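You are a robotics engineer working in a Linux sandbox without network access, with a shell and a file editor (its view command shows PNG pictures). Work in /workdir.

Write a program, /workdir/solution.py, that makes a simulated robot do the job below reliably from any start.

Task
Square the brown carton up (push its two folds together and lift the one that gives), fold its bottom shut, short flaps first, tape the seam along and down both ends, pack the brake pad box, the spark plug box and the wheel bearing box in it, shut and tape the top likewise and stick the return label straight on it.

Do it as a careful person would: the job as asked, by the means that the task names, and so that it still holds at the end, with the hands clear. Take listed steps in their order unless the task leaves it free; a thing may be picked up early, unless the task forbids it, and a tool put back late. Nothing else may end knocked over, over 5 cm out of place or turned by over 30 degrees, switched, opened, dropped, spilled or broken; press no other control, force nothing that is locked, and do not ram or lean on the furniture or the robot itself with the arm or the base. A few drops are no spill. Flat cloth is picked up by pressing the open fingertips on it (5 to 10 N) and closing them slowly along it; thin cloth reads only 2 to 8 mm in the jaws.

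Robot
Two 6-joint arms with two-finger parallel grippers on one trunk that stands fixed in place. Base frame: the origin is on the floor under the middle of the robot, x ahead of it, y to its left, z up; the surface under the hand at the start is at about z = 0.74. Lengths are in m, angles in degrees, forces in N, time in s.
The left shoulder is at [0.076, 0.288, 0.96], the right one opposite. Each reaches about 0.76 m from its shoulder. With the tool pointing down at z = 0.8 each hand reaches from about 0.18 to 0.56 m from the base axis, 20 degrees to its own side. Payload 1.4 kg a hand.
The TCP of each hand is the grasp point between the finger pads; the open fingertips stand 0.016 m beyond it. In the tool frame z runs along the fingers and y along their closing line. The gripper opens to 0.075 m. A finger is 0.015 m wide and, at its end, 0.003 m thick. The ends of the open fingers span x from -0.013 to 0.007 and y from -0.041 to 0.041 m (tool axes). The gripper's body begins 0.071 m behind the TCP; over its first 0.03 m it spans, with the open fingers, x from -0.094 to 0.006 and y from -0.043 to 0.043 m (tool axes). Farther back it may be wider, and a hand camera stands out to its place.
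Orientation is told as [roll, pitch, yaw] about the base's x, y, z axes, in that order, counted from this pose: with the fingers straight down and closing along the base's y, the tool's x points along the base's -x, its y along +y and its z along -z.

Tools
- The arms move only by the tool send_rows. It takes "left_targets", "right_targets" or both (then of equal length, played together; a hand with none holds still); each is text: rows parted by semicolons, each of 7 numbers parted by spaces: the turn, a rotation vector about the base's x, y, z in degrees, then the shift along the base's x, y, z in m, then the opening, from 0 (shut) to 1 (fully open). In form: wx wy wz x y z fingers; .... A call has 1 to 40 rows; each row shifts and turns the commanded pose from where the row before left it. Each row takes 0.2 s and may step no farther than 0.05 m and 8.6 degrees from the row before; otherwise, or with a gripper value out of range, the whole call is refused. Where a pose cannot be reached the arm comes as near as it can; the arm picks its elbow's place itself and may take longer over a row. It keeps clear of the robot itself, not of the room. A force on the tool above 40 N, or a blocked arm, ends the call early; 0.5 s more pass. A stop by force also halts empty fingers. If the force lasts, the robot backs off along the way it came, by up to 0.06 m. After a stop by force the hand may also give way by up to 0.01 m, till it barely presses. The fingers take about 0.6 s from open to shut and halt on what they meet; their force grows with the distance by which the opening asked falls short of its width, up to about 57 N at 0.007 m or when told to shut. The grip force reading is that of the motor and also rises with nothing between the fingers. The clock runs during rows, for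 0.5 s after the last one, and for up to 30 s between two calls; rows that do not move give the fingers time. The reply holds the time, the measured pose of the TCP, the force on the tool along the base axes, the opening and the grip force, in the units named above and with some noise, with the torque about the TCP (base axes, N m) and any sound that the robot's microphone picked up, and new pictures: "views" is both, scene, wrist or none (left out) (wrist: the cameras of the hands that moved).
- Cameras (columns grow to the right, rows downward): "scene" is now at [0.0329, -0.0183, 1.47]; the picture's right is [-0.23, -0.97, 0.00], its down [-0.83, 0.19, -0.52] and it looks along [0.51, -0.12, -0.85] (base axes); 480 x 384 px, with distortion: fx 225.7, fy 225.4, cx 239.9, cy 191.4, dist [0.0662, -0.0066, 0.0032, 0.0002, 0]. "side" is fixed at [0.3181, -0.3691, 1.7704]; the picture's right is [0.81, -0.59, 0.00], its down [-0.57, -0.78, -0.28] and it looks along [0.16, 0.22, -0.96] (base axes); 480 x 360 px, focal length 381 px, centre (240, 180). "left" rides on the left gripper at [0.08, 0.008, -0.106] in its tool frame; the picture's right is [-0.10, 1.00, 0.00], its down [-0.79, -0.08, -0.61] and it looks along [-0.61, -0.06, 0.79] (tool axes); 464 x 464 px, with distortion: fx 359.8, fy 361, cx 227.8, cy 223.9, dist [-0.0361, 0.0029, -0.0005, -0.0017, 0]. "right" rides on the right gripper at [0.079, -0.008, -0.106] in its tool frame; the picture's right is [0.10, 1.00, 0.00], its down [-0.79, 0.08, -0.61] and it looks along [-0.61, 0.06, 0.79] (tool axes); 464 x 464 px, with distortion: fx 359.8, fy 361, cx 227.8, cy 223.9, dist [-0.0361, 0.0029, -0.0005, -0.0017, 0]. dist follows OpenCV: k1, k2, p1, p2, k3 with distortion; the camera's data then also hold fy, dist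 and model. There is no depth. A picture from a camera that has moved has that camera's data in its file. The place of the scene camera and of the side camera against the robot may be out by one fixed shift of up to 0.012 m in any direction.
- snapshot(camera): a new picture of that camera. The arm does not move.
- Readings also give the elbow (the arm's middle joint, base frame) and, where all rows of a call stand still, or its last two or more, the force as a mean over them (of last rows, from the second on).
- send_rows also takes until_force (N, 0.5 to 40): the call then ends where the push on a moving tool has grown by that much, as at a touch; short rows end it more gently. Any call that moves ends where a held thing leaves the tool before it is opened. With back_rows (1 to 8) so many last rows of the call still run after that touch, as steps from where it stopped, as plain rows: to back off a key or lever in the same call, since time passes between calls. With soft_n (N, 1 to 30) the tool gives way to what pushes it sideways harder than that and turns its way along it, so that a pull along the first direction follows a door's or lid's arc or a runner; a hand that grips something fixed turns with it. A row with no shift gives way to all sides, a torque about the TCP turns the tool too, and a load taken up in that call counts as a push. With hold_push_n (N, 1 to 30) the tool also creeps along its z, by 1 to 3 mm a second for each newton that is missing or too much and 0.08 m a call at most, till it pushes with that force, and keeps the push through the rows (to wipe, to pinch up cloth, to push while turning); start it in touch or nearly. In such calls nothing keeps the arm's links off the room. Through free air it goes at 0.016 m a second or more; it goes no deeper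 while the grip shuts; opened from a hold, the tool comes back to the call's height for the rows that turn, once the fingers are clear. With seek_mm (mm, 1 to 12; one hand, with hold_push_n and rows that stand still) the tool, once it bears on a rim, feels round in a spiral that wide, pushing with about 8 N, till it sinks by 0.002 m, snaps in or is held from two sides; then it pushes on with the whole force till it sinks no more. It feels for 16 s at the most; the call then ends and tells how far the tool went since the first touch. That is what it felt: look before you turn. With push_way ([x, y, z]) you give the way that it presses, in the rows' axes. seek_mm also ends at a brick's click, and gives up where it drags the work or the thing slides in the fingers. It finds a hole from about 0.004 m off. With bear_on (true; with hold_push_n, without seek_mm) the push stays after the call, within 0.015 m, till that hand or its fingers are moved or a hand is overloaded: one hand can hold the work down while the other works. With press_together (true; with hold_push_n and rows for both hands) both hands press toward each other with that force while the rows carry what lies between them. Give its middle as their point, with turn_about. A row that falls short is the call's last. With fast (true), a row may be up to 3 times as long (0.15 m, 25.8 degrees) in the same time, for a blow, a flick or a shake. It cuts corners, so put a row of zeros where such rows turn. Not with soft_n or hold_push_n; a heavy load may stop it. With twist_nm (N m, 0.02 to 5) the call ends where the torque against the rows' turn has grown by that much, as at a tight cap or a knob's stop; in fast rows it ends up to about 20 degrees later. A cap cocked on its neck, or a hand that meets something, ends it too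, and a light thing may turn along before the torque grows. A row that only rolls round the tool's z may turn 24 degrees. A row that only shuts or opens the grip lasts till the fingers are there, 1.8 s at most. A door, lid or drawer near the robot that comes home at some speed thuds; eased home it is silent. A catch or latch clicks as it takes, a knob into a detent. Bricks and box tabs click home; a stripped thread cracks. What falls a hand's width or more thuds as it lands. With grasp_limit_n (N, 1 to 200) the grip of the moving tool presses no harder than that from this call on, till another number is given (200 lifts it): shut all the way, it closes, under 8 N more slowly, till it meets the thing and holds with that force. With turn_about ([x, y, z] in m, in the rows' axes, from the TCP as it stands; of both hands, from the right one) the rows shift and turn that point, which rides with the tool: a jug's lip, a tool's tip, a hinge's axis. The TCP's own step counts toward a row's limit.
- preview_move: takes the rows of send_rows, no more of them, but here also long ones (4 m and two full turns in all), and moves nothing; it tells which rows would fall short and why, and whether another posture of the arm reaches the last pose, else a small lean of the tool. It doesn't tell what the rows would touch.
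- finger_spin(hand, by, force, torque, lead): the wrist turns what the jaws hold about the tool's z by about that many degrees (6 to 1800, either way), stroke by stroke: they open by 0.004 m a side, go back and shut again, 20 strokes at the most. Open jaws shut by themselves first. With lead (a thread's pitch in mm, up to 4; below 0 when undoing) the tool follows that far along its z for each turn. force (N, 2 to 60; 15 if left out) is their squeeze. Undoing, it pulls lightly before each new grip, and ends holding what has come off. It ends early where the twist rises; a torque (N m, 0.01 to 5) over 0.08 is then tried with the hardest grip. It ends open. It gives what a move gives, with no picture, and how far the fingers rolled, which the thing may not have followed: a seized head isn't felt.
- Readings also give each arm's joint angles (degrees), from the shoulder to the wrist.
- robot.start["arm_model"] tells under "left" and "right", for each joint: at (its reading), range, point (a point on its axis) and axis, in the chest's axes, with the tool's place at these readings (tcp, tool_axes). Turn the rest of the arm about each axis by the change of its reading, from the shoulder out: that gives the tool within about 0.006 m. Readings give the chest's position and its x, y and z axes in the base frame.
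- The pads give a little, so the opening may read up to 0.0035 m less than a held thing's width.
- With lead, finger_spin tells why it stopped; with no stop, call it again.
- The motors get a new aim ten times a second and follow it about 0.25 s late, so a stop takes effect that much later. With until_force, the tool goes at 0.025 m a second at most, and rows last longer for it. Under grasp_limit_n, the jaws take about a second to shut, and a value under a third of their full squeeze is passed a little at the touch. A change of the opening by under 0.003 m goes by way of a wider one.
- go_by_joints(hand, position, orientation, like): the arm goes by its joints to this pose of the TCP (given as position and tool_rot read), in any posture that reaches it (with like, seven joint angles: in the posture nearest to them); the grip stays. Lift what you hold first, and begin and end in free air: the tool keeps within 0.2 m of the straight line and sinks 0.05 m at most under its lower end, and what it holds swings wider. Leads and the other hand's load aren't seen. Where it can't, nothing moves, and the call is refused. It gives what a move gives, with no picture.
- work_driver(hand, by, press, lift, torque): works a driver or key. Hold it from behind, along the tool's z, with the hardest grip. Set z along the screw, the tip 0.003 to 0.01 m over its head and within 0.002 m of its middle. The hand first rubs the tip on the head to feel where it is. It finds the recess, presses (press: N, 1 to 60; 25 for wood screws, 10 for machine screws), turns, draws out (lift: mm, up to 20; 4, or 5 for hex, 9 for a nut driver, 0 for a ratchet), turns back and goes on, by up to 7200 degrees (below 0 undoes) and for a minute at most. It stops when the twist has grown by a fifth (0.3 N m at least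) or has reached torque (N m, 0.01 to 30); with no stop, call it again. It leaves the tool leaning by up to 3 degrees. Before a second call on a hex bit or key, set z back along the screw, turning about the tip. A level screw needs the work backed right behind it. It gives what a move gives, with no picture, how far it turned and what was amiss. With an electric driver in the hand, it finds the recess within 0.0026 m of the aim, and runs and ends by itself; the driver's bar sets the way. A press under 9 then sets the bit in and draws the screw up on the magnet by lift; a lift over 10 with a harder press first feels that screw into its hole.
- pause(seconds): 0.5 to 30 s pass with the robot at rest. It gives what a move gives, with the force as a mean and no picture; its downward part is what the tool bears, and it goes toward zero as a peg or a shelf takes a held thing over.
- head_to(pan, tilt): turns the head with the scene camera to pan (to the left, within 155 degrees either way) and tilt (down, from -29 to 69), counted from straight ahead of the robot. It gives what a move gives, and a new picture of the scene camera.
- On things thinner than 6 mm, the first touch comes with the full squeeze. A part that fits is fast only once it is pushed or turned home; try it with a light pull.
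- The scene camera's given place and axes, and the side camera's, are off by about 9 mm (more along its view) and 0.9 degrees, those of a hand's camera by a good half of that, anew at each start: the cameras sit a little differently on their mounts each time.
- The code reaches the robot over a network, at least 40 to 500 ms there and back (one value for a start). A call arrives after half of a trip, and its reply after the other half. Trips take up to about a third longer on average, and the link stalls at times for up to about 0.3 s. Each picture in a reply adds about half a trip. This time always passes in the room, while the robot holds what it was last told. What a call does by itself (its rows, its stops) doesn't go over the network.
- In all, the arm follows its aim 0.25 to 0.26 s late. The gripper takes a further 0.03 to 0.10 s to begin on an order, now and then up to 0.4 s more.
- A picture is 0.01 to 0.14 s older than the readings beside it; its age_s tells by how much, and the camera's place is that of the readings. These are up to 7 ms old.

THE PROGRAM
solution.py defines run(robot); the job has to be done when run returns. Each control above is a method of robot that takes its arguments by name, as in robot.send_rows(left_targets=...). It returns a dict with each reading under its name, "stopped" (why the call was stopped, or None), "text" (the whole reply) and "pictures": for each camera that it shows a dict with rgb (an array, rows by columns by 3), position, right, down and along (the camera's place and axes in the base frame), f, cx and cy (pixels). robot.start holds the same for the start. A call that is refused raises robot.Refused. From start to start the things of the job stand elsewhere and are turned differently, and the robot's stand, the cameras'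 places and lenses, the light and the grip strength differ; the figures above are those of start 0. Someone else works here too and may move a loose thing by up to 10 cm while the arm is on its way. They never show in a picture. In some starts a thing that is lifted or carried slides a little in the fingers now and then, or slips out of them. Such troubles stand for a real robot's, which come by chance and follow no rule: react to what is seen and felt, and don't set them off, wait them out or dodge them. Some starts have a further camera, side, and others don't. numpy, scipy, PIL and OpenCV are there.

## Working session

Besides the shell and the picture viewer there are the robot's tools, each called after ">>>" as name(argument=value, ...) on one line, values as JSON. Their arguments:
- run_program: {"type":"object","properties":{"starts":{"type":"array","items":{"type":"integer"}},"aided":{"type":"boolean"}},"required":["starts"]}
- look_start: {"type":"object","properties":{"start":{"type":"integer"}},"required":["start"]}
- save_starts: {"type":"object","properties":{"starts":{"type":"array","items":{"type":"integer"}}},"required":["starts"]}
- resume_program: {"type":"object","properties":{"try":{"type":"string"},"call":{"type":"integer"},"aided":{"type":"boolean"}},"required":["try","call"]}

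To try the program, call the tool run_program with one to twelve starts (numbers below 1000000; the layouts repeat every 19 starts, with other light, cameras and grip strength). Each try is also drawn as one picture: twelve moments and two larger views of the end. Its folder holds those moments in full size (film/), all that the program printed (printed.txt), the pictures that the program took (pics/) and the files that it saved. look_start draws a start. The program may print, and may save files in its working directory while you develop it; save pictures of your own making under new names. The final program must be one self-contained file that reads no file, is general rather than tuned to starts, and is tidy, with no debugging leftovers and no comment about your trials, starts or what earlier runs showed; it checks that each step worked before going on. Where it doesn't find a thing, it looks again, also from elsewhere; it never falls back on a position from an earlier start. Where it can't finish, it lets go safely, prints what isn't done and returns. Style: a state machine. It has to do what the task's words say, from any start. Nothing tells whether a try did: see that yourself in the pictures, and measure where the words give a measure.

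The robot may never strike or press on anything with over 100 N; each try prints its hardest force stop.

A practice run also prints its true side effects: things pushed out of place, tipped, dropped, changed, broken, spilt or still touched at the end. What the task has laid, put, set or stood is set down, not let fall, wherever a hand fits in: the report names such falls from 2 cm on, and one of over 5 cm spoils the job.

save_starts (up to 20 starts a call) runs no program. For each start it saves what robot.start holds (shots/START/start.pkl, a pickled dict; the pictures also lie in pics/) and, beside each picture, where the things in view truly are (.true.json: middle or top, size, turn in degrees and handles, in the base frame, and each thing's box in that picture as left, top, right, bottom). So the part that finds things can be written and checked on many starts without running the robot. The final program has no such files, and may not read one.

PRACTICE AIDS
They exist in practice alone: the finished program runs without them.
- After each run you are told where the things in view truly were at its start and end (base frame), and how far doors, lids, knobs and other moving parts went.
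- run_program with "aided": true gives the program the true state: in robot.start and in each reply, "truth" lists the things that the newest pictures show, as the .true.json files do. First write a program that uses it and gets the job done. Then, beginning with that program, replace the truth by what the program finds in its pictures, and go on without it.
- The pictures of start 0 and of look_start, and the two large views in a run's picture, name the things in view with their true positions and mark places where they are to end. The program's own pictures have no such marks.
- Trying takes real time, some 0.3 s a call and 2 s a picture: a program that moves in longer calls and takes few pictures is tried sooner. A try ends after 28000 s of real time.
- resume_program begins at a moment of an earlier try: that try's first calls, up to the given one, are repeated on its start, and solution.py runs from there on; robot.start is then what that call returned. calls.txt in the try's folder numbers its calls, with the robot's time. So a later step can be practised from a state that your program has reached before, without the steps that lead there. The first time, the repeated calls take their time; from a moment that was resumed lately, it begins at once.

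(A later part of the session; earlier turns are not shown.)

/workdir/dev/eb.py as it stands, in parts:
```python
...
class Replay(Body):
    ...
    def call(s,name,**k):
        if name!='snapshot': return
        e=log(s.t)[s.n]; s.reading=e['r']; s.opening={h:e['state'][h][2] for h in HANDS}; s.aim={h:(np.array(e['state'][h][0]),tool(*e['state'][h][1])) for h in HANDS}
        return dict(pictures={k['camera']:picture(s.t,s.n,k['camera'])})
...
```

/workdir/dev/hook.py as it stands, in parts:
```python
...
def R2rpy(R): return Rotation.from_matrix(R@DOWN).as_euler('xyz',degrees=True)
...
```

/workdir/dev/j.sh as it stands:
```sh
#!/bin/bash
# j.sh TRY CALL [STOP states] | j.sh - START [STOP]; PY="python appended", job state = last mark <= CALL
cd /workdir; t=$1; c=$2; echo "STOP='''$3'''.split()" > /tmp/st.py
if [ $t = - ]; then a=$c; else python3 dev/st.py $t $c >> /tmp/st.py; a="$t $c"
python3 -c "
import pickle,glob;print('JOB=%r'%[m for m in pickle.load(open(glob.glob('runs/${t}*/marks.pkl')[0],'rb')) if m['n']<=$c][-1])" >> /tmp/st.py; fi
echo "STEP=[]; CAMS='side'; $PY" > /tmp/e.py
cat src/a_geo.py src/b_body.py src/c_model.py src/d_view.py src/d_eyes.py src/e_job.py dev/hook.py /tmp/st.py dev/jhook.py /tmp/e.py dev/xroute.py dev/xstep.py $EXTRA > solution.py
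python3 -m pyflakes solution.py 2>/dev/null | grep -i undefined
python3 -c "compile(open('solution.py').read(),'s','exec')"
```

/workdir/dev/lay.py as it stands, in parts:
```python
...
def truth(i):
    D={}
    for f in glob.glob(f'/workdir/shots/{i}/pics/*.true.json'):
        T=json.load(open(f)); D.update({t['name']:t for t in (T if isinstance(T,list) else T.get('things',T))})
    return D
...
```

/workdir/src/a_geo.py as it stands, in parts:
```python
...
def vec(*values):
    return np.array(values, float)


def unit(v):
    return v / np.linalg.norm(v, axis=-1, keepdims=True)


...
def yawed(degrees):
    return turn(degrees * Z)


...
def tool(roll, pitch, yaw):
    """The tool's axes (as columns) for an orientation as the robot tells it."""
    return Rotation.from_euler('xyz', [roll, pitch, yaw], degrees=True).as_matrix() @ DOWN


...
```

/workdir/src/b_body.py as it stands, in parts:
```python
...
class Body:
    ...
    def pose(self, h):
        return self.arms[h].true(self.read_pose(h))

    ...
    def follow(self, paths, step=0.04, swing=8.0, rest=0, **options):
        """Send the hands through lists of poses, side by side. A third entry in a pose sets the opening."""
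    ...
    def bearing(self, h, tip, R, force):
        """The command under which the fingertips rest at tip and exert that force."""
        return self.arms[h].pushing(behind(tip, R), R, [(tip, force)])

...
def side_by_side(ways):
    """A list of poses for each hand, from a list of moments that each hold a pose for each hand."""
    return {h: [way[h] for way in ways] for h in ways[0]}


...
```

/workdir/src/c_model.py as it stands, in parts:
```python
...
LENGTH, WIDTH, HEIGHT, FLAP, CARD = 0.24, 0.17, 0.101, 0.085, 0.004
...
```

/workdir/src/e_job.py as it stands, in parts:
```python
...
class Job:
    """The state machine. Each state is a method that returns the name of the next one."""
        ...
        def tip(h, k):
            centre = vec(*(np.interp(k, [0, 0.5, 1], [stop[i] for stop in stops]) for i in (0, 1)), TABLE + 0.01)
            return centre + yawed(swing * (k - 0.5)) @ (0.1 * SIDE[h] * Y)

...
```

>>> resume_program(try="077_start14", call=53, aided=true)

```text
start 14: the program ran to its end; ended at 149 s after 35 calls; force stops 1, the hardest at 40 N; side effects: rt carton right is still touched; rt carton left is still touched; picture: runs/079_start14/film.png
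truly, at the start (base frame, m): brown carton middle [0.46, -0.06, 0.742], turned -90.0 degrees; brake pad box middle [0.321, 0.267, 0.757], turned -93.0 degrees; brown carton inside top [0.415, -0.06, 0.828], turned -90.0 degrees; spark plug box middle [0.365, 0.119, 0.753], turned -65.0 degrees; wheel bearing box middle [0.545, 0.323, 0.752], turned 61.0 degrees; return label middle [0.585, 0.19, 0.815], turned -90.0 degrees; brown carton front bottom flap middle [0.366, -0.06, 0.742], turned to 0.0 degrees (shut 90.0, open 0.0); brown carton left bottom flap middle [0.37, -0.025, 0.749], turned to 0.0 degrees (shut 90.0, open 0.0); brown carton back bottom flap middle [0.366, -0.23, 0.752], turned to 0.0 degrees (shut 90.0, open 0.0); brown carton left wall middle [0.46, -0.025, 0.749], turned to 2.0 degrees (shut 90.0, open 0.0); brown carton back wall middle [0.46, -0.23, 0.752], turned to 178.0 degrees (shut 90.0, open 0.0); brown carton left top flap middle [0.55, -0.025, 0.749], turned to 0.0 degrees (shut 90.0, open 0.0); brown carton front top flap middle [0.554, -0.06, 0.742], turned to 0.0 degrees (shut 90.0, open 0.0); label feeder middle [0.611, 0.19, 0.777], turned -90.0 degrees; brown carton back top flap middle [0.554, -0.23, 0.752], turned to 0.0 degrees (shut 90.0, open 0.0)
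truly, at the end (base frame, m): brown carton middle [0.397, -0.178, 0.742], turned -81.0 degrees; brake pad box middle [0.321, 0.267, 0.757], turned -93.0 degrees; brown carton inside top [0.353, -0.185, 0.829], turned -81.0 degrees; spark plug box middle [0.365, 0.119, 0.753], turned -66.0 degrees; wheel bearing box middle [0.545, 0.323, 0.752], turned 61.0 degrees; return label middle [0.585, 0.19, 0.815], turned -90.0 degrees; brown carton right wall middle [0.421, -0.331, 0.822], turned to 67.5 degrees (shut 90.0, open 0.0); brown carton left wall middle [0.384, -0.09, 0.823], turned to 67.5 degrees (shut 90.0, open 0.0); brown carton right top flap middle [0.51, -0.317, 0.821], turned to -0.2 degrees (shut 90.0, open 0.0); brown carton left bottom flap middle [0.295, -0.103, 0.823], turned to 0.0 degrees (shut 90.0, open 0.0); brown carton left top flap middle [0.473, -0.076, 0.823], turned to 0.1 degrees (shut 90.0, open 0.0); brown carton back wall middle [0.407, -0.242, 0.903], turned to 112.5 degrees (shut 90.0, open 0.0); brown carton right bottom flap middle [0.332, -0.344, 0.821], turned to -0.1 degrees (shut 90.0, open 0.0); brown carton back top flap middle [0.5, -0.228, 0.902], turned to 0.2 degrees (shut 90.0, open 0.0); brown carton front bottom flap middle [0.305, -0.192, 0.743], turned to 1.1 degrees (shut 90.0, open 0.0); brown carton back bottom flap middle [0.314, -0.256, 0.903], turned to 0.0 degrees (shut 90.0, open 0.0)
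truly, parts that move: brown carton front bottom flap turns from 90 (shut) to 0 (open) degrees: 0 at the start, 0 to 1.1 on the way, 1.1 at the end; brown carton left bottom flap turns from 90 (shut) to 0 (open) degrees: 0 at the start, 0 to 0 on the way, 0 at the end; brown carton back bottom flap turns from 90 (shut) to 0 (open) degrees: 0 at the start, 0 to 0 on the way, 0 at the end; brown carton left wall turns from 90 (shut) to 0 (open) degrees: 2 at the start, 2 to 70.6 on the way, 67.5 at the end; brown carton back wall turns from 90 (shut) to 0 (open) degrees: 178 at the start, 109.4 to 178 on the way, 112.5 at the end; brown carton left top flap turns from 90 (shut) to 0 (open) degrees: 0 at the start, 0 to 0.1 on the way, 0.1 at the end; brown carton front top flap turns from 90 (shut) to 0 (open) degrees: 0 at the start, 0 to 0 on the way, 0 at the end; brown carton back top flap turns from 90 (shut) to 0 (open) degrees: 0 at the start, 0 to 0.2 on the way, 0.2 at the end
2.] [  0. -21.  -2.] [0.374 0.008 0.744] [ 0.377 -0.386  0.75 ] d 0.3945 roll -16 15 [0.381, -0.096, 0.744] -88.0 1 [2.0]
59 (12, 26) F [-2. 23.  1.] [  1. -21.  -0.] [0.374 0.008 0.744] [ 0.376 -0.385  0.768] d 0.3943 roll -16 15 [0.38, -0.095, 0.75] -89.0 4 [2.0]
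61 (18, 23) F [-2. 21.  4.] [ -0. -20.   0.] [0.374 0.01  0.744] [ 0.378 -0.383  0.788] d 0.3956 roll -16 15 [0.381, -0.094, 0.756] -88.0 7 [2.0]
63 (24, 19) F [-2. 17.  3.] [  0. -18.   1.] [0.374 0.012 0.743] [ 0.383 -0.38   0.806] d 0.3974 roll -15 15 [0.382, -0.093, 0.761] -88.0 9 [2.0]
65 (30, 15) F [-2. 14.  4.] [  1. -16.   2.] [0.374 0.014 0.743] [ 0.385 -0.379  0.815] d 0.3994 roll -15 14 [0.382, -0.092, 0.763] -87.0 10 [2.0]
67 (37, 12) F [-2. 11.  5.] [  1. -14.   1.] [0.374 0.016 0.743] [ 0.385 -0.375  0.829] d 0.4005 roll -14 14 [0.383, -0.09, 0.768] -87.0 13 [2.0]
69 (45, 9) F [-2.  9.  6.] [  1. -14.   2.] [0.374 0.019 0.742] [ 0.391 -0.368  0.846] d 0.4018 roll -13 14 [0.384, -0.085, 0.773] -87.0 15 [2.1]
71 (55, 7) F [1. 6. 7.] [  0. -13.   2.] [0.376 0.028 0.74 ] [ 0.392 -0.355  0.861] d 0.4021 roll -14 14 [0.386, -0.076, 0.777] -87.0 17 [2.1]
73 (68, 5) F [0. 6. 6.] [  1. -17.   4.] [0.377 0.029 0.739] [ 0.403 -0.347  0.878] d 0.4016 roll -21 12 [0.389, -0.074, 0.783] -85.0 20 [2.1]
75 0.001 F [ 2.  7. -1.] [  1. -14.   4.] [0.377 0.033 0.74 ] [ 0.405 -0.343  0.88 ] d 0.4019 roll -20 13 [0.389, -0.068, 0.783] -85.0 20 [2.1]
77 0.06 F [-3. 11. -0.] [-0. -7.  2.] [ 0.371 -0.001  0.741] [ 0.391 -0.377  0.882] d 0.4016 roll -17 16 [0.382, -0.102, 0.783] -86.0 20 [2.1]
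79 0.12 F [-3. 12. -1.] [-2. -6.  2.] [ 0.374 -0.062  0.742] [ 0.389 -0.437  0.883] d 0.4010 roll -17 16 [0.385, -0.162, 0.784] -87.0 21 [2.1]
81 80 F [0. 9. 6.] [  2. -13.   4.] [ 0.374 -0.061  0.742] [ 0.396 -0.434  0.884] d 0.3997 roll -23 16 [0.387, -0.161, 0.784] -86.0 21 [2.1]
83 90 F [-1. 12.  8.] [  3. -18.   6.] [ 0.374 -0.061  0.741] [ 0.416 -0.429  0.89 ] d 0.3988 roll -30 11 [0.393, -0.159, 0.786] -83.0 22 [2.1]
85 100 F [-1. 15.  9.] [  3. -21.   8.] [ 0.375 -0.062  0.741] [ 0.434 -0.424  0.893] d 0.3975 roll -37 6 [0.399, -0.158, 0.787] -80.0 22 [2.1]
87 110 F [-3. 20. 11.] [  5. -23.   9.] [ 0.374 -0.058  0.74 ] [ 0.455 -0.414  0.896] d 0.3967 roll -44 3 [0.404, -0.151, 0.788] -77.0 23 [2.2]
TROUBLE 88 a move was cut short: stopped in row 4 (left hand): the force on the tool passed its limit at 40 N (the readings are from after the stop); the commanded pose is now the measured one [] [2089, 2061, 299]
```

```bash
cd /workdir && for t in 008 010 011; do echo $t; cat runs/${t}_start14/printed.txt | cut -c1-150 | head -32; done; tail -32 runs/009_start14/solution.py | cut -c1-260
```

```text
008
variant -25 0
  22 -7 5 Fl [-3. 19.  6.] Fr [  1. -20.   2.] roll -26.7 -1.2 z 0.7516 0.7573 [0.458, -0.069, 0.742] 0 2.0
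  22 5 -6 Fl [-2. 19. -2.] Fr [  1. -21.   8.] roll -27.1 -1.2 z 0.7552 0.7557 [0.461, -0.068, 0.743] 1 2.4
variant -14 14
  22 -7 5 Fl [-2. 19.  6.] Fr [ -1. -21.  -0.] roll -16.6 13.9 z 0.7539 0.7581 [0.459, -0.078, 0.742] 0 2.0
  22 5 -6 Fl [-2. 20. -1.] Fr [  0. -22.   8.] roll -16.6 13.7 z 0.7594 0.7564 [0.462, -0.078, 0.744] 1 2.9
variant 0 0
  22 -7 5 Fl [-3. 21.  6.] Fr [ -0. -22.  -0.] roll -1.9 -0.1 z 0.7569 0.7572 [0.462, -0.079, 0.742] 0 2.0
  22 5 -6 Fl [ 1.  1. -1.] Fr [ 0. -2.  2.] roll -0.6 -1.3 z 0.7579 0.7571 [0.463, -0.079, 0.743] 0 2.0
variant 0 25
  22 -7 5 Fl [-3. 24.  9.] Fr [ -0. -24.   1.] roll -0.9 26.9 z 0.7572 0.758 [0.464, -0.077, 0.742] 0 2.0
  22 5 -6 Fl [0. 1. 0.] Fr [ 0. -1.  1.] roll 0.7 25.6 z 0.7602 0.7572 [0.465, -0.077, 0.744] 1 2.0
variant -45 45
  22 -7 5 Fl [-1.  1.  1.] Fr [ 1. -0. -1.] roll -51.9 61.8 z 0.776 0.784 [0.465, -0.077, 0.742] 0 2.0
  22 5 -6 Fl [ 0. -1. -2.] Fr [-0.  0.  2.] roll -59.4 58.4 z 0.8104 0.7716 None None 2.0
{'left': ([0.45704, 0.07431, 0.82914], [-45.0, -10.0, -0.0], 0.0), 'right': ([0.45704, -0.39831, 0.82914], [45.0, -10.0, 0.0], 0.0), 'n': 57}
010
12 30 Fl [-3.  9.  4.] Fr [  2. -13.   3.] p [0.4525, -0.3477, 0.826] [0.46, -0.072, 0.742] -89.0 0 25.7 
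13 37 Fl [-3.  6.  4.] Fr [  0. -11.   2.] p [0.4521, -0.3428, 0.836] [0.46, -0.072, 0.742] -89.0 0 29.4 
14 45 Fl [0. 4. 4.] Fr [ 0. -9.  4.] p [0.452, -0.3323, 0.8541] [0.46, -0.072, 0.742] -89.0 0 36.6 
15 55 Fl [2. 3. 6.] Fr [-1. -8.  4.] p [0.4525, -0.3148, 0.8748] [0.46, -0.072, 0.742] -89.0 0 46.1 
16 65 Fl [0. 1. 4.] Fr [ 2. -2.  1.] p [0.4517, -0.264, 0.8914] [0.46, -0.072, 0.743] -89.0 0 67.0 
17 75 Fl [-0.  1.  2.] Fr [ 2. -2.  1.] p [0.4498, -0.2415, 0.8952] [0.46, -0.072, 0.743] -89.0 1 74.8 
18 85 Fl [-1. -0.  2.] Fr [ 2. -3. -0.] p [0.45, -0.2168, 0.8987] [0.459, -0.07, 0.754] -90.0 5 77.4 
19 95 Fl [-0. -0.  2.] Fr [ 4. -3.  0.] p [0.449, -0.1873, 0.8972] [0.458, -0.069, 0.753] -90.0 4 92.1 
20 80 Fl [-0. -1.  2.] Fr [ 0.  0. -0.] p [0.4496, -0.2272, 0.8965] [0.459, -0.068, 0.754] -90.0 5 72.4 
21 65 Fl [-1. -1.  4.] Fr [-1.  1. -0.] p [0.45, -0.2648, 0.8908] [0.458, -0.068, 0.745] -90.0 1 64.9 
22 50 Fl [-1. -2.  3.] Fr [-1.  0.  1.] p [0.4529, -0.2993, 0.884] [0.46, -0.068, 0.742] -90.0 0 53.9 
23 35 Fl [-1. -2.  3.] Fr [ 0. -1.  1.] p [0.4546, -0.3287, 0.8547] [0.46, -0.068, 0.742] -89.0 0 39.5 
25 later Fl [ 0. -0.  4.] Fr [-0. -1.  1.] p [0.4547, -0.3294, 0.8531] [0.46, -0.068, 0.742] -89.0 0 39.0 
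{'left': ([0.44262, 0.0758, 0.72892], [-41.44, -7.959, -0.011], 0.0), 'right': ([0.45233, -0.32983, 0.84484], [17.0, -10.002, -0.0], 0.0), 'n': 25}
011
22 free Fl [ 0. -1.  2.] Fr [-2.  2. -2.] p [0.4496, -0.3459, 0.9107] [0.459, -0.07, 0.742] -90.0 0 33.2 
24 free Fl [-0. -0.  2.] Fr [-2.  2. -0.] p [0.4475, -0.3463, 0.9111] [0.459, -0.07, 0.742] -90.0 0 33.2 
26 60 Fl [ 1. -0.  3.] Fr [ 1.  0. -0.] p [0.4494, -0.2624, 0.8616] [0.459, -0.067, 0.742] -89.0 0 23.0 
27 90 Fl [-1. -1.  3.] Fr [ 2. -1.  0.] p [0.4476, -0.1941, 0.8833] [0.459, -0.067, 0.742] -89.0 0 23.0 
28 105 Fl [ 1. -1.  3.] Fr [ 2. -0.  1.] p [0.4478, -0.1569, 0.8802] [0.459, -0.067, 0.742] -89.0 0 23.0 
29 120 Fl [-0. -2.  4.] Fr [ 0. -1.  0.] p [0.4509, -0.1243, 0.8773] [0.459, -0.067, 0.742] -89.0 0 23.0 
30 130 Fl [-1. -2.  3.] Fr [ 1. -0. -0.] p [0.4518, -0.1045, 0.8657] [0.459, -0.067, 0.742] -89.0 0 23.0 
33 free Fl [-1. -1.  2.] Fr [-2.  1. -1.] p [0.4503, -0.355, 0.8888] [0.459, -0.067, 0.742] -89.0 0 23.0 
35 free Fl [-2. -2.  3.] Fr [-2.  1.  0.] p [0.4483, -0.3551, 0.889] [0.459, -0.067, 0.742] -89.0 0 23.0 
    """tool leaning outward from the arm's base by tilt; spin about the tool's z"""
    a=math.degrees(math.atan2(p[1]-BASE[h][1],p[0]-BASE[h][0]))
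    return rv([0,0,a])@rpy2R([0,-tilt,0])@rv([0,0,spin])
KQ=np.array([80,80,80,12,12,12.])
def loaded(b,h,p,R,F,at=None):
    """command that makes the tool at (p,R) push with F at the point at"""
    k=b.kin[h]; q=k.ik(p,R,b.q(h))[0]; _,_,P,Ax=k.fk(q,True)
    at=p+0.016*R[:,2] if at is None else at
    tau=np.cross(Ax,at-P)@np.array(F,float)
    return k.fk(q+np.degrees(tau/KQ))
def tip(p,R): return np.array(p,float)-0.016*R[:,2]
def run(robot):
    b=Bot(robot); b.show=lambda h:None
    def T(tag):
        t=b.truth(); c=t.get('brown carton',{}); w=t.get('brown carton left wall',t.get('brown carton right wall',{}))
        print(tag,'Fl',b.F('left').round(),'Fr',b.F('right').round(),'roll',b.r['left_tool_rot'][0],b.r['right_tool_rot'][0],'z',b.r['left_position'][2],b.r['right_position'][2],c.get('centre'),c.get('tilt'),w.get('now'),b.r['stopped'] or '')
    b.move(left=(A(0.44,0.1,0.9),rpy2R([0,-10,0]),0),right=(A(0.44,-0.39,0.9),rpy2R([0,-10,0]),0))
    for rl,rr,side in[(-14,14,'r'),(-14,14,'l')]:
        Rl=rpy2R([rl,-10,0]); Rr=rpy2R([rr,-10,0])
        b.snap('side'); t=b.truth(); c=t['brown carton left wall']['centre']; yl=c[1]+0.085; yr=yl-0.41
        if t['brown carton left wall']['now']>5: break
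        pl=tip(A(c[0]-0.005,yl+0.02,0.738),Rl); pr=tip(A(c[0]-0.005,yr-0.02,0.738),Rr)
        b.move(left=[(pl+0.06*Z,Rl),loaded(b,'left',pl,Rl,(0,0,-4))],right=[(pr+0.06*Z,Rr),loaded(b,'right',pr,Rr,(0,0,-3))],step=0.015)
        pl=pl-0.02*Y; pr=pr+0.02*Y
        print('variant',rl,rr,side,b.n)
        for F,dz in[(8,-0.01),(20,-0.01),(20,0.015),(20,0.025),(20,0.035),(20,0.05),(20,0.07)]:
            b.move(left=loaded(b,'left',pl+dz*Z*(side=='l'),Rl,(0,-F,-5*(side!='l'))),right=loaded(b,'right',pr+dz*Z*(side=='r'),Rr,(0,F,-5*(side!='r'))),step=0.005,turn=3,hold=2,views='wrist' if dz>0 else 'none')
            if dz>0:T('  %d %.3f'%(F,dz))
        b.snap('side'); t=b.truth()
        if t['brown carton left wall']['now']>5: break
        b.move(left=[(pl,Rl),(pl+0.02*Y,Rl),(pl+0.02*Y+0.08*Z,Rl)],right=[(pr,Rr),(pr-0.02*Y,Rr),(pr-0.02*Y+0.08*Z,Rr)],step=0.015)
    print(b.state())
```

```bash
cd /workdir && cat > /tmp/x.py <<'EOF'
def exp(self):
    body, blank = self.body, self.blank
    frame, fold = blank.axes @ yawed(-90), blank.fold.copy()
    def holding(rise, push, rl, rr, gap=0.0, down=0.0):
        right = fold + frame @ vec(0, -LENGTH - 0.171+0.0003*push - gap, rise - 0.004)
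        left = fold + frame @ vec(0, 0.004-0.0003*push + gap, -0.002)
        force = push * Y - down * Z
        return {'left': (*body.bearing('left', left, frame @ tool(-rl, -10, 0), frame @ vec(0, -force[1], -4)), 0),
                'right': (*body.bearing('right', right, frame @ tool(rr, -10, 0), frame @ force), 0)}
    def rep(tag):
        body.call('snapshot',camera='scene'); T=body.truth(); c=T.get('brown carton',{})
        l,r=body.tip('left'),body.tip('right'); a=T['brown carton left wall']['now']
        return a,'%s F %s %s z %.3f %.3f d %.4f roll %.0f %.0f tilt %s a %s'%(tag,body.force('left').round(),body.force('right').round(),l[2],r[2],np.linalg.norm(l-r),R2rpy(body.pose('left')[1])[0],R2rpy(body.pose('right')[1])[0],c.get('tilt'),a)
    for rl,rr in ((14,14),(8,14),(8,20),(14,20),(14,8),(20,14),(8,8),(3,14)):
        body.follow(side_by_side([holding(0,0,rl,rr,0.012,2),holding(0, 8,rl,rr, down=2), holding(0, 14,rl,rr, down=1)]), step=0.01, swing=3)
        for push in (14,17,20,23,26,29,32):
            body.follow(holding(0.03,push,rl,rr),step=0.006,swing=3,rest=1)
            a,s=rep((rl,rr,push))
            if a>3.5: break
        print(body.n,s)
        body.follow(side_by_side([holding(0.02,10,rl,rr),holding(0.008,3,rl,rr),holding(0,0,rl,rr,0.012,3)]),step=0.012,swing=3)
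    return 'end'
Job.exp=exp
EOF
PY="JOB['state']='exp'" EXTRA=/tmp/x.py dev/j.sh 077 53 "end"
```

```text
(no output)
```

>>> resume_program(try="077_start14", call=53, aided=true)

```text
start 14: the program ran to its end; ended at 277 s after 126 calls; force stops 0; side effects: none; picture: runs/080_start14/film.png
truly, at the start (base frame, m): brown carton middle [0.46, -0.06, 0.742], turned -90.0 degrees; brake pad box middle [0.321, 0.267, 0.757], turned -93.0 degrees; brown carton inside top [0.415, -0.06, 0.828], turned -90.0 degrees; spark plug box middle [0.365, 0.119, 0.753], turned -65.0 degrees; wheel bearing box middle [0.545, 0.323, 0.752], turned 61.0 degrees; return label middle [0.585, 0.19, 0.815], turned -90.0 degrees; brown carton front bottom flap middle [0.366, -0.06, 0.742], turned to 0.0 degrees (shut 90.0, open 0.0); brown carton left bottom flap middle [0.37, -0.025, 0.749], turned to 0.0 degrees (shut 90.0, open 0.0); brown carton back bottom flap middle [0.366, -0.23, 0.752], turned to 0.0 degrees (shut 90.0, open 0.0); brown carton left wall middle [0.46, -0.025, 0.749], turned to 2.0 degrees (shut 90.0, open 0.0); brown carton back wall middle [0.46, -0.23, 0.752], turned to 178.0 degrees (shut 90.0, open 0.0); brown carton left top flap middle [0.55, -0.025, 0.749], turned to 0.0 degrees (shut 90.0, open 0.0); brown carton front top flap middle [0.554, -0.06, 0.742], turned to 0.0 degrees (shut 90.0, open 0.0); label feeder middle [0.611, 0.19, 0.777], turned -90.0 degrees; brown carton back top flap middle [0.554, -0.23, 0.752], turned to 0.0 degrees (shut 90.0, open 0.0)
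truly, at the end (base frame, m): brown carton middle [0.39, -0.083, 0.742], turned -88.0 degrees; brake pad box middle [0.321, 0.267, 0.757], turned -93.0 degrees; brown carton inside top [0.346, -0.084, 0.828], turned -88.0 degrees; spark plug box middle [0.365, 0.119, 0.753], turned -66.0 degrees; wheel bearing box middle [0.545, 0.323, 0.752], turned 61.0 degrees; return label middle [0.585, 0.19, 0.815], turned -90.0 degrees; brown carton left wall middle [0.389, -0.047, 0.749], turned to 2.0 degrees (shut 90.0, open 0.0); brown carton right wall middle [0.398, -0.288, 0.745], turned to 2.0 degrees (shut 90.0, open 0.0); brown carton right bottom flap middle [0.308, -0.291, 0.745], turned to -0.0 degrees (shut 90.0, open 0.0); brown carton left bottom flap middle [0.299, -0.051, 0.749], turned to 0.0 degrees (shut 90.0, open 0.0); brown carton left top flap middle [0.479, -0.044, 0.749], turned to 0.0 degrees (shut 90.0, open 0.0); brown carton back wall middle [0.396, -0.252, 0.752], turned to 178.0 degrees (shut 90.0, open 0.0); brown carton back bottom flap middle [0.303, -0.256, 0.752], turned to 0.0 degrees (shut 90.0, open 0.0); brown carton front bottom flap middle [0.297, -0.086, 0.742], turned to 0.0 degrees (shut 90.0, open 0.0); brown carton front top flap middle [0.484, -0.079, 0.742], turned to 0.1 degrees (shut 90.0, open 0.0); red tape gun middle [0.484, -0.481, 0.769], turned 10.0 degrees
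truly, parts that move: brown carton front bottom flap turns from 90 (shut) to 0 (open) degrees: 0 at the start, 0 to 0.1 on the way, 0 at the end; brown carton left bottom flap turns from 90 (shut) to 0 (open) degrees: 0 at the start, 0 to 0 on the way, 0 at the end; brown carton back bottom flap turns from 90 (shut) to 0 (open) degrees: 0 at the start, 0 to 0 on the way, 0 at the end; brown carton left wall turns from 90 (shut) to 0 (open) degrees: 2 at the start, 2 to 8.5 on the way, 2 at the end; brown carton back wall turns from 90 (shut) to 0 (open) degrees: 178 at the start, 171.5 to 178 on the way, 178 at the end; brown carton left top flap turns from 90 (shut) to 0 (open) degrees: 0 at the start, 0 to 0 on the way, 0 at the end; brown carton front top flap turns from 90 (shut) to 0 (open) degrees: 0 at the start, 0 to 0.1 on the way, 0.1 at the end; brown carton back top flap turns from 90 (shut) to 0 (open) degrees: 0 at the start, 0 to 0 on the way, 0 at the end
## 53 exp
68 (14, 14, 32) F [-2. 25.  6.] [  2. -27.   0.] z 0.742 0.761 d 0.3918 roll -14 15 tilt 3 a 2.0
84 (8, 14, 32) F [-2. 22.  5.] [  1. -24.   0.] z 0.741 0.760 d 0.3934 roll -6 16 tilt 3 a 2.1
100 (8, 20, 32) F [-2. 21.  7.] [  1. -25.  -1.] z 0.741 0.758 d 0.3930 roll -6 22 tilt 3 a 2.1
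116 (14, 20, 32) F [-3. 26.  5.] [  0. -28.   0.] z 0.742 0.760 d 0.3904 roll -14 22 tilt 3 a 2.0
132 (14, 8, 32) F [-3. 25.  6.] [  2. -28.  -0.] z 0.742 0.759 d 0.3920 roll -13 10 tilt 3 a 2.0
146 (20, 14, 29) F [-2. 28.  5.] [  1. -28.   1.] z 0.742 0.759 d 0.3907 roll -20 16 tilt 0 a 8.5
162 (8, 8, 32) F [-2. 23.  6.] [  1. -25.   0.] z 0.741 0.761 d 0.3938 roll -6 10 tilt 3 a 2.1
178 (3, 14, 32) F [-2. 22.  4.] [  0. -23.  -0.] z 0.741 0.759 d 0.3953 roll 1 17 tilt 3 a 2.1
## 179 end
```

```bash
cd /workdir && cat > /tmp/x.py <<'EOF'
def exp(self):
    body, blank = self.body, self.blank
    frame, fold = blank.axes @ yawed(-90), blank.fold.copy()
    def holding(rise, push, rl, rr, gap=0.0, down=0.0, lrise=0):
        right = fold + frame @ vec(0, -LENGTH - 0.171+0.0003*push - gap, rise - 0.004)
        left = fold + frame @ vec(0, 0.004-0.0003*push + gap, lrise-0.002)
        force = push * Y - down * Z
        return {'left': (*body.bearing('left', left, frame @ tool(-rl, -10, 0), frame @ vec(0, -force[1], -4*(lrise==0))), 0),
                'right': (*body.bearing('right', right, frame @ tool(rr, -10, 0), frame @ force), 0)}
    def rep(tag):
        body.call('snapshot',camera='scene'); T=body.truth(); c=T.get('brown carton',{})
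        l,r=body.tip('left'),body.tip('right'); a=T['brown carton left wall']['now']
        return a,'%s F %.0f %.0f z %.0f %.0f roll %.0f %.0f tilt %s a %s'%(tag,body.force('left')[1],body.force('right')[1],l[2]*1e3-740,r[2]*1e3-740,R2rpy(body.pose('left')[1])[0],R2rpy(body.pose('right')[1])[0],c.get('tilt'),a)
    for rl,rr,side in [(rl,rr,'r') for rl in (16,20,25,31) for rr in (4,10,16,24)]+[(16,14,'l'),(22,8,'l')]:
        for push in (16,20,24,28):
            body.follow(side_by_side([holding(0,0,rl,rr,0.008,2),holding(0, 8,rl,rr, down=2), holding(0, push,rl,rr, down=1)]), step=0.012, swing=3)
            body.follow(holding(0.026,push,rl,rr) if side=='r' else holding(0,push,rl,rr,down=3,lrise=0.03),step=0.005,swing=3,rest=1)
            a,s=rep((rl,rr,side,push))
            body.follow(side_by_side([holding(0.018*(side=='r'),9,rl,rr,lrise=0.02*(side=='l')),holding(0.008,3,rl,rr,lrise=.008),holding(0,0,rl,rr,0.01,3)]),step=0.015,swing=4)
            if a>3.5: break
        print(body.n,s)
    return 'end'
Job.exp=exp
EOF
PY="JOB['state']='exp'" EXTRA=/tmp/x.py dev/j.sh 077 53 "end"
```

```text
(no output)
```

>>> resume_program(try="077_start14", call=53, aided=true)

```text
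start 14: the program ran to its end; ended at 469 s after 166 calls; force stops 0; side effects: rt carton left is still touched; rt carton right is still touched; picture: runs/081_start14/film.png
truly, at the start (base frame, m): brown carton middle [0.46, -0.06, 0.742], turned -90.0 degrees; brake pad box middle [0.321, 0.267, 0.757], turned -93.0 degrees; brown carton inside top [0.415, -0.06, 0.828], turned -90.0 degrees; spark plug box middle [0.365, 0.119, 0.753], turned -65.0 degrees; wheel bearing box middle [0.545, 0.323, 0.752], turned 61.0 degrees; return label middle [0.585, 0.19, 0.815], turned -90.0 degrees; brown carton front bottom flap middle [0.366, -0.06, 0.742], turned to 0.0 degrees (shut 90.0, open 0.0); brown carton left bottom flap middle [0.37, -0.025, 0.749], turned to 0.0 degrees (shut 90.0, open 0.0); brown carton back bottom flap middle [0.366, -0.23, 0.752], turned to 0.0 degrees (shut 90.0, open 0.0); brown carton left wall middle [0.46, -0.025, 0.749], turned to 2.0 degrees (shut 90.0, open 0.0); brown carton back wall middle [0.46, -0.23, 0.752], turned to 178.0 degrees (shut 90.0, open 0.0); brown carton left top flap middle [0.55, -0.025, 0.749], turned to 0.0 degrees (shut 90.0, open 0.0); brown carton front top flap middle [0.554, -0.06, 0.742], turned to 0.0 degrees (shut 90.0, open 0.0); label feeder middle [0.611, 0.19, 0.777], turned -90.0 degrees; brown carton back top flap middle [0.554, -0.23, 0.752], turned to 0.0 degrees (shut 90.0, open 0.0)
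truly, at the end (base frame, m): brown carton middle [0.416, -0.087, 0.746], turned -88.0 degrees; brake pad box middle [0.321, 0.267, 0.757], turned -93.0 degrees; brown carton inside top [0.372, -0.091, 0.833], turned -88.0 degrees; spark plug box middle [0.365, 0.119, 0.753], turned -66.0 degrees; wheel bearing box middle [0.545, 0.323, 0.752], turned 61.0 degrees; return label middle [0.585, 0.19, 0.815], turned -90.0 degrees; brown carton left wall middle [0.415, -0.052, 0.755], turned to 3.1 degrees (shut 90.0, open 0.0); brown carton right bottom flap middle [0.334, -0.295, 0.745], turned to 0.0 degrees (shut 90.0, open 0.0); brown carton left bottom flap middle [0.325, -0.055, 0.755], turned to 0.1 degrees (shut 90.0, open 0.0); brown carton back wall middle [0.422, -0.257, 0.754], turned to 176.9 degrees (shut 90.0, open 0.0); brown carton back bottom flap middle [0.329, -0.26, 0.754], turned to 0.1 degrees (shut 90.0, open 0.0); brown carton front bottom flap middle [0.322, -0.09, 0.746], turned to 0.2 degrees (shut 90.0, open 0.0); red tape gun middle [0.484, -0.481, 0.769], turned 10.0 degrees; brown carton left top flap middle [0.505, -0.048, 0.755], turned to 0.1 degrees (shut 90.0, open 0.0); brown carton front top flap middle [0.51, -0.083, 0.745], turned to 0.1 degrees (shut 90.0, open 0.0); brown carton back top flap middle [0.516, -0.253, 0.753], turned to 0.1 degrees (shut 90.0, open 0.0)
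truly, parts that move: brown carton front bottom flap turns from 90 (shut) to 0 (open) degrees: 0 at the start, 0 to 0.2 on the way, 0.2 at the end; brown carton left bottom flap turns from 90 (shut) to 0 (open) degrees: 0 at the start, 0 to 0.1 on the way, 0.1 at the end; brown carton back bottom flap turns from 90 (shut) to 0 (open) degrees: 0 at the start, 0 to 0.1 on the way, 0.1 at the end; brown carton left wall turns from 90 (shut) to 0 (open) degrees: 2 at the start, 2 to 7.2 on the way, 3.1 at the end; brown carton back wall turns from 90 (shut) to 0 (open) degrees: 178 at the start, 172.8 to 178 on the way, 176.9 at the end; brown carton left top flap turns from 90 (shut) to 0 (open) degrees: 0 at the start, 0 to 0.1 on the way, 0.1 at the end; brown carton front top flap turns from 90 (shut) to 0 (open) degrees: 0 at the start, 0 to 0.1 on the way, 0.1 at the end; brown carton back top flap turns from 90 (shut) to 0 (open) degrees: 0 at the start, 0 to 0.1 on the way, 0.1 at the end
## 53 exp
61 (16, 4, 'r', 20) F 20 -19 z 1 13 roll -17 5 tilt 0 a 6.7
69 (16, 10, 'r', 20) F 20 -18 z 1 13 roll -17 11 tilt 0 a 6.5
85 (16, 16, 'r', 28) F 26 -24 z 2 13 roll -17 17 tilt 0 a 6.3
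101 (16, 24, 'r', 28) F 28 -25 z 2 13 roll -17 26 tilt 2 a 2.0
105 (20, 4, 'r', 16) F 17 -15 z 1 14 roll -22 5 tilt 0 a 7.1
113 (20, 10, 'r', 20) F 20 -17 z 1 14 roll -21 11 tilt 0 a 6.8
125 (20, 16, 'r', 24) F 23 -22 z 2 13 roll -22 17 tilt 0 a 6.1
133 (20, 24, 'r', 20) F 20 -19 z 1 13 roll -22 25 tilt 0 a 6.0
141 (25, 4, 'r', 20) F 20 -19 z 1 15 roll -28 5 tilt 0 a 7.2
149 (25, 10, 'r', 20) F 20 -18 z 1 13 roll -28 10 tilt 0 a 6.5
161 (25, 16, 'r', 24) F 22 -21 z 2 13 roll -27 16 tilt 0 a 6.2
173 (25, 24, 'r', 24) F 22 -21 z 2 14 roll -27 25 tilt 0 a 6.4
177 (31, 4, 'r', 16) F 16 -14 z 0 14 roll -32 5 tilt 0 a 6.9
185 (31, 10, 'r', 20) F 18 -18 z 1 12 roll -33 11 tilt 0 a 6.2
197 (31, 16, 'r', 24) F 23 -22 z 1 14 roll -32 17 tilt 0 a 6.5
209 (31, 24, 'r', 24) F 24 -21 z 1 12 roll -33 25 tilt 0 a 5.7
TROUBLE 219 a move was cut short: stopped in row 9 (left hand): the arm was blocked (hand on something outside); the commanded pose is now the measured one [] [2081, 2061, 299]
```

```bash
cd /workdir && cat > /tmp/x.py <<'EOF'
def exp(self):
    body, blank = self.body, self.blank
    frame, fold = blank.axes @ yawed(-90), blank.fold.copy()
    def holding(angle, push, gap=0.0, height=0.0, down=0.0, slid=0.0):
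        a, radius = math.radians(angle), np.interp(angle, [0, 25, 60, 100], [0.171, 0.168, 0.158, 0.148])
        origin, floating = fold - slid * blank.axes[:, 0], height > 0 or slid > 0
        chord = vec(0, LENGTH + WIDTH * math.cos(a), -WIDTH * math.sin(a))
        right = origin + frame @ vec(0, -LENGTH - radius * math.cos(a) - gap+0.0003*push, radius * math.sin(a) + height - 0.004)
        left = origin + frame @ vec(0, 0.004 + gap-0.0003*push, height + (0.012 if slid else -0.002))
        force = push * unit(chord) * (1, 1, angle > 24) - down * Z
        roll = np.interp(angle, [65, 95, 120], [22, 42, 60]), np.interp(angle, [12,30, 80], [6,14, 28])
        return {'left': (*body.bearing('left', left, frame @ tool(-roll[0], -10, 0), frame @ vec(0, -0.95 * force[1], -4 * (not floating))), 0),
                'right': (*body.bearing('right', right, frame @ tool(roll[1], -10, 0), frame @ force), 0)}
    def rep(tag):
        body.call('snapshot',camera='scene'); T=body.truth(); c=T.get('brown carton',{})
        l,r=body.tip('left'),body.tip('right')
        print(tag,body.force('left').round(),body.force('right').round(),(l*1e3).round(),(r*1e3).round(),'d %.4f'%np.linalg.norm(l-r),c.get('centre')[1:],c.get('yaw'),c.get('tilt'),[T[k]['now'] for k in('brown carton left wall',) if k in T])
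    body.follow(side_by_side([holding(0, 8, down=2), holding(0, 24, down=1)]), step=0.008, swing=3, rest=1); rep(0)
    middle = (body.tip('left') + body.tip('right')) / 2
    fold = fold + blank.axes[:, 0] * ((middle - fold) @ blank.axes[:, 0] + (LENGTH + WIDTH) / 2)
    fold[2] = body.tip('left')[2] + 0.001
    for a,p in {6:24,12:24,18:21,24:17,30:14,37:11,45:9,55:7,68:5}.items():
        body.follow(holding(a,p),step=0.006,swing=3); rep((a,p))
    for s in (0.001,.06,.12): body.follow(holding(68,4.5,slid=s),step=0.008,swing=3); rep(s)
    for a in (80,90,100,110,120): body.follow(holding(a,3,slid=.12),step=0.008,swing=3); rep(a)
    return 'end'
Job.exp=exp
EOF
PY="JOB['state']='exp'" EXTRA=/tmp/x.py dev/j.sh 077 53 "end"
```

```text
(no output)
```

>>> resume_program(try="077_start14", call=53, aided=true)

```text
start 14: the program ran to its end; ended at 151 s after 36 calls; force stops 0; side effects: none; picture: runs/082_start14/film.png
truly, at the start (base frame, m): brown carton middle [0.46, -0.06, 0.742], turned -90.0 degrees; brake pad box middle [0.321, 0.267, 0.757], turned -93.0 degrees; brown carton inside top [0.415, -0.06, 0.828], turned -90.0 degrees; spark plug box middle [0.365, 0.119, 0.753], turned -65.0 degrees; wheel bearing box middle [0.545, 0.323, 0.752], turned 61.0 degrees; return label middle [0.585, 0.19, 0.815], turned -90.0 degrees; brown carton front bottom flap middle [0.366, -0.06, 0.742], turned to 0.0 degrees (shut 90.0, open 0.0); brown carton left bottom flap middle [0.37, -0.025, 0.749], turned to 0.0 degrees (shut 90.0, open 0.0); brown carton back bottom flap middle [0.366, -0.23, 0.752], turned to 0.0 degrees (shut 90.0, open 0.0); brown carton left wall middle [0.46, -0.025, 0.749], turned to 2.0 degrees (shut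 90.0, open 0.0); brown carton back wall middle [0.46, -0.23, 0.752], turned to 178.0 degrees (shut 90.0, open 0.0); brown carton left top flap middle [0.55, -0.025, 0.749], turned to 0.0 degrees (shut 90.0, open 0.0); brown carton front top flap middle [0.554, -0.06, 0.742], turned to 0.0 degrees (shut 90.0, open 0.0); label feeder middle [0.611, 0.19, 0.777], turned -90.0 degrees; brown carton back top flap middle [0.554, -0.23, 0.752], turned to 0.0 degrees (shut 90.0, open 0.0)
truly, at the end (base frame, m): brown carton middle [0.386, 0.006, 0.742], turned -95.0 degrees; brake pad box middle [0.32, 0.27, 0.757], turned -92.0 degrees; brown carton inside top [0.341, 0.01, 0.828], turned -95.0 degrees; spark plug box middle [0.372, 0.179, 0.753], turned -65.0 degrees; wheel bearing box middle [0.545, 0.323, 0.752], turned 61.0 degrees; return label middle [0.585, 0.19, 0.815], turned -90.0 degrees; brown carton back wall middle [0.37, -0.163, 0.752], turned to 178.0 degrees (shut 90.0, open 0.0); brown carton right wall middle [0.367, -0.198, 0.745], turned to 2.0 degrees (shut 90.0, open 0.0); brown carton left wall middle [0.389, 0.041, 0.749], turned to 2.0 degrees (shut 90.0, open 0.0); brown carton back top flap middle [0.464, -0.171, 0.752], turned to 0.0 degrees (shut 90.0, open 0.0); brown carton back bottom flap middle [0.277, -0.154, 0.752], turned to 0.0 degrees (shut 90.0, open 0.0); brown carton front top flap middle [0.479, -0.002, 0.742], turned to 0.0 degrees (shut 90.0, open 0.0); brown carton front bottom flap middle [0.292, 0.015, 0.742], turned to 0.1 degrees (shut 90.0, open 0.0); brown carton right top flap middle [0.457, -0.206, 0.745], turned to -0.0 degrees (shut 90.0, open 0.0); brown carton left top flap middle [0.478, 0.033, 0.749], turned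 to 0.0 degrees (shut 90.0, open 0.0); brown carton left bottom flap middle [0.299, 0.049, 0.749], turned to 0.0 degrees (shut 90.0, open 0.0)
truly, parts that move: brown carton front bottom flap turns from 90 (shut) to 0 (open) degrees: 0 at the start, 0 to 0.1 on the way, 0.1 at the end; brown carton left bottom flap turns from 90 (shut) to 0 (open) degrees: 0 at the start, 0 to 0 on the way, 0 at the end; brown carton back bottom flap turns from 90 (shut) to 0 (open) degrees: 0 at the start, 0 to 0 on the way, 0 at the end; brown carton left wall turns from 90 (shut) to 0 (open) degrees: 2 at the start, 2 to 2 on the way, 2 at the end; brown carton back wall turns from 90 (shut) to 0 (open) degrees: 178 at the start, 178 to 178 on the way, 178 at the end; brown carton left top flap turns from 90 (shut) to 0 (open) degrees: 0 at the start, 0 to 0 on the way, 0 at the end; brown carton front top flap turns from 90 (shut) to 0 (open) degrees: 0 at the start, 0 to 0 on the way, 0 at the end; brown carton back top flap turns from 90 (shut) to 0 (open) degrees: 0 at the start, 0 to 0 on the way, 0 at the end
## 53 exp
0 [-1.  1.  1.] [-0. -1.  2.] [381. -77. 791.] [ 349. -291.  748.] d 0.2205 [0.004, 0.742] -94.0 0 [2.0]
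(6, 24) [ 1.  1. -0.] [-0. -1. -2.] [376. -74. 826.] [ 342. -279.  808.] d 0.2087 [0.006, 0.742] -95.0 0 [2.0]
(12, 24) [ 0.  1. -1.] [ 0. -1. -1.] [376. -74. 826.] [ 344. -277.  825.] d 0.2053 [0.006, 0.742] -95.0 0 [2.0]
(18, 21) [ 0.  0. -1.] [-0.  1. -1.] [376. -69. 822.] [ 349. -281.  842.] d 0.2146 [0.006, 0.742] -95.0 0 [2.0]
(24, 17) [ 1. -1. -0.] [-0.  0. -1.] [381. -52. 815.] [ 357. -292.  856.] d 0.2451 [0.006, 0.742] -95.0 0 [2.0]
(30, 14) [ 1. -1. -0.] [ 1.  0. -2.] [383. -38. 807.] [ 359. -296.  865.] d 0.2656 [0.006, 0.742] -95.0 0 [2.0]
(37, 11) [ 1. -1.  0.] [ 0.  0. -1.] [382. -23. 799.] [ 364. -300.  880.] d 0.2884 [0.006, 0.742] -95.0 0 [2.0]
(45, 9) [ 1. -0. -1.] [-0. -2. -1.] [381. -14. 794.] [ 368. -298.  893.] d 0.3008 [0.006, 0.742] -95.0 0 [2.0]
(55, 7) [ 2. -1. -0.] [ 0. -0. -1.] [381.  -5. 790.] [ 370. -288.  907.] d 0.3072 [0.006, 0.742] -95.0 0 [2.0]
(68, 5) [ 1. -1. -0.] [-0. -0. -1.] [380.   8. 783.] [ 372. -266.  919.] d 0.3059 [0.006, 0.742] -95.0 0 [2.0]
0.001 [-0.  0. -2.] [-0. -0. -1.] [381.   8. 800.] [ 374. -267.  920.] d 0.3000 [0.006, 0.742] -95.0 0 [2.0]
0.06 [-3.  2.  0.] [-2.  1. -1.] [385. -55. 820.] [ 376. -323.  929.] d 0.2895 [0.006, 0.742] -95.0 0 [2.0]
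0.12 [-2.  2.  0.] [-2.  2. -1.] [ 384. -118.  823.] [ 375. -380.  931.] d 0.2833 [0.006, 0.742] -95.0 0 [2.0]
80 [ 1. -2. -1.] [ 2. -2.  1.] [ 382. -106.  803.] [ 375. -361.  931.] d 0.2855 [0.006, 0.742] -95.0 0 [2.0]
90 [ 2. -1. -0.] [ 2. -2.  0.] [ 379. -102.  796.] [ 376. -336.  930.] d 0.2695 [0.006, 0.742] -95.0 0 [2.0]
100 [ 3. -1. -1.] [ 1. -1.  1.] [ 380. -101.  799.] [ 375. -310.  926.] d 0.2438 [0.006, 0.742] -95.0 0 [2.0]
110 [ 1. -1.  0.] [ 2. -2. -1.] [ 382. -103.  807.] [ 376. -285.  918.] d 0.2132 [0.006, 0.742] -95.0 0 [2.0]
120 [-0.  0.  2.] [ 2. -1.  0.] [ 385. -105.  816.] [ 378. -262.  908.] d 0.1816 [0.006, 0.742] -95.0 0 [2.0]
## 89 end
```

```bash
cd /workdir && cat > /tmp/x.py <<'EOF'
def exp(self):
    body, blank = self.body, self.blank
    frame, fold = blank.axes @ yawed(-90), blank.fold.copy()
    def holding(angle, push, gap=0.0, height=0.0, down=0.0, slid=0.0):
        a, radius = math.radians(angle), np.interp(angle, [0, 25, 60, 100], [0.171, 0.168, 0.158, 0.148])
        origin, floating = fold - slid * blank.axes[:, 0], height > 0 or slid > 0
        chord = vec(0, LENGTH + WIDTH * math.cos(a), -WIDTH * math.sin(a))
        right = origin + frame @ vec(0, -LENGTH - radius * math.cos(a) - gap+0.0003*push, radius * math.sin(a) + height - 0.004)
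        left = origin + frame @ vec(0, 0.004 + gap-0.0003*push, height + (0.012 if slid else -0.002))
        force = push * unit(chord) * (1, 1, angle > 24) - down * Z
        roll = np.interp(angle, [65, 95, 120], [21, 42, 60]), np.interp(angle, [12,30, 80], [6,14, 28])
        return {'left': (*body.bearing('left', left, frame @ tool(-roll[0], -10, 0), frame @ vec(0, -0.95 * force[1], -(4+down) * (not floating))), 0),
                'right': (*body.bearing('right', right, frame @ tool(roll[1], -10, 0), frame @ force), 0)}
    def rep(tag):
        body.call('snapshot',camera='scene'); T=body.truth(); c=T.get('brown carton',{})
        l,r=body.tip('left'),body.tip('right')
        print(tag,body.force('left').round(),body.force('right').round(),(l*1e3).round(),(r*1e3).round(),'d %.4f'%np.linalg.norm(l-r),c.get('centre')[1:],c.get('yaw'),c.get('tilt'),[T[k]['now'] for k in('brown carton left wall',) if k in T])
    body.follow(holding(0,0,0.02,down=4),step=0.01); rep('land')
    body.follow(side_by_side([holding(0, 3, down=4), holding(0, 9, down=4)]), step=0.008, swing=3); rep('touch')
    body.follow(holding(0, 24, down=1), step=0.008, swing=3, rest=1); rep(0)
    middle = (body.tip('left') + body.tip('right')) / 2
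    fold = fold + blank.axes[:, 0] * ((middle - fold) @ blank.axes[:, 0] + (LENGTH + WIDTH) / 2)
    for a,p in {6:24,12:24,18:21,24:17,30:14,37:11,45:9,55:7,68:5}.items():
        body.follow(holding(a,p),step=0.006,swing=3); rep((a,p))
    for s in (0.001,.06,.12): body.follow(holding(68,4.5,slid=s),step=0.008,swing=3); rep(s)
    for a in (80,90,100,110,120): body.follow(holding(a,3,slid=.12),step=0.008,swing=3); rep(a)
    return 'end'
Job.exp=exp
EOF
PY="JOB['state']='exp'" EXTRA=/tmp/x.py dev/j.sh 077 53 "end"
```

```text
(no output)
```

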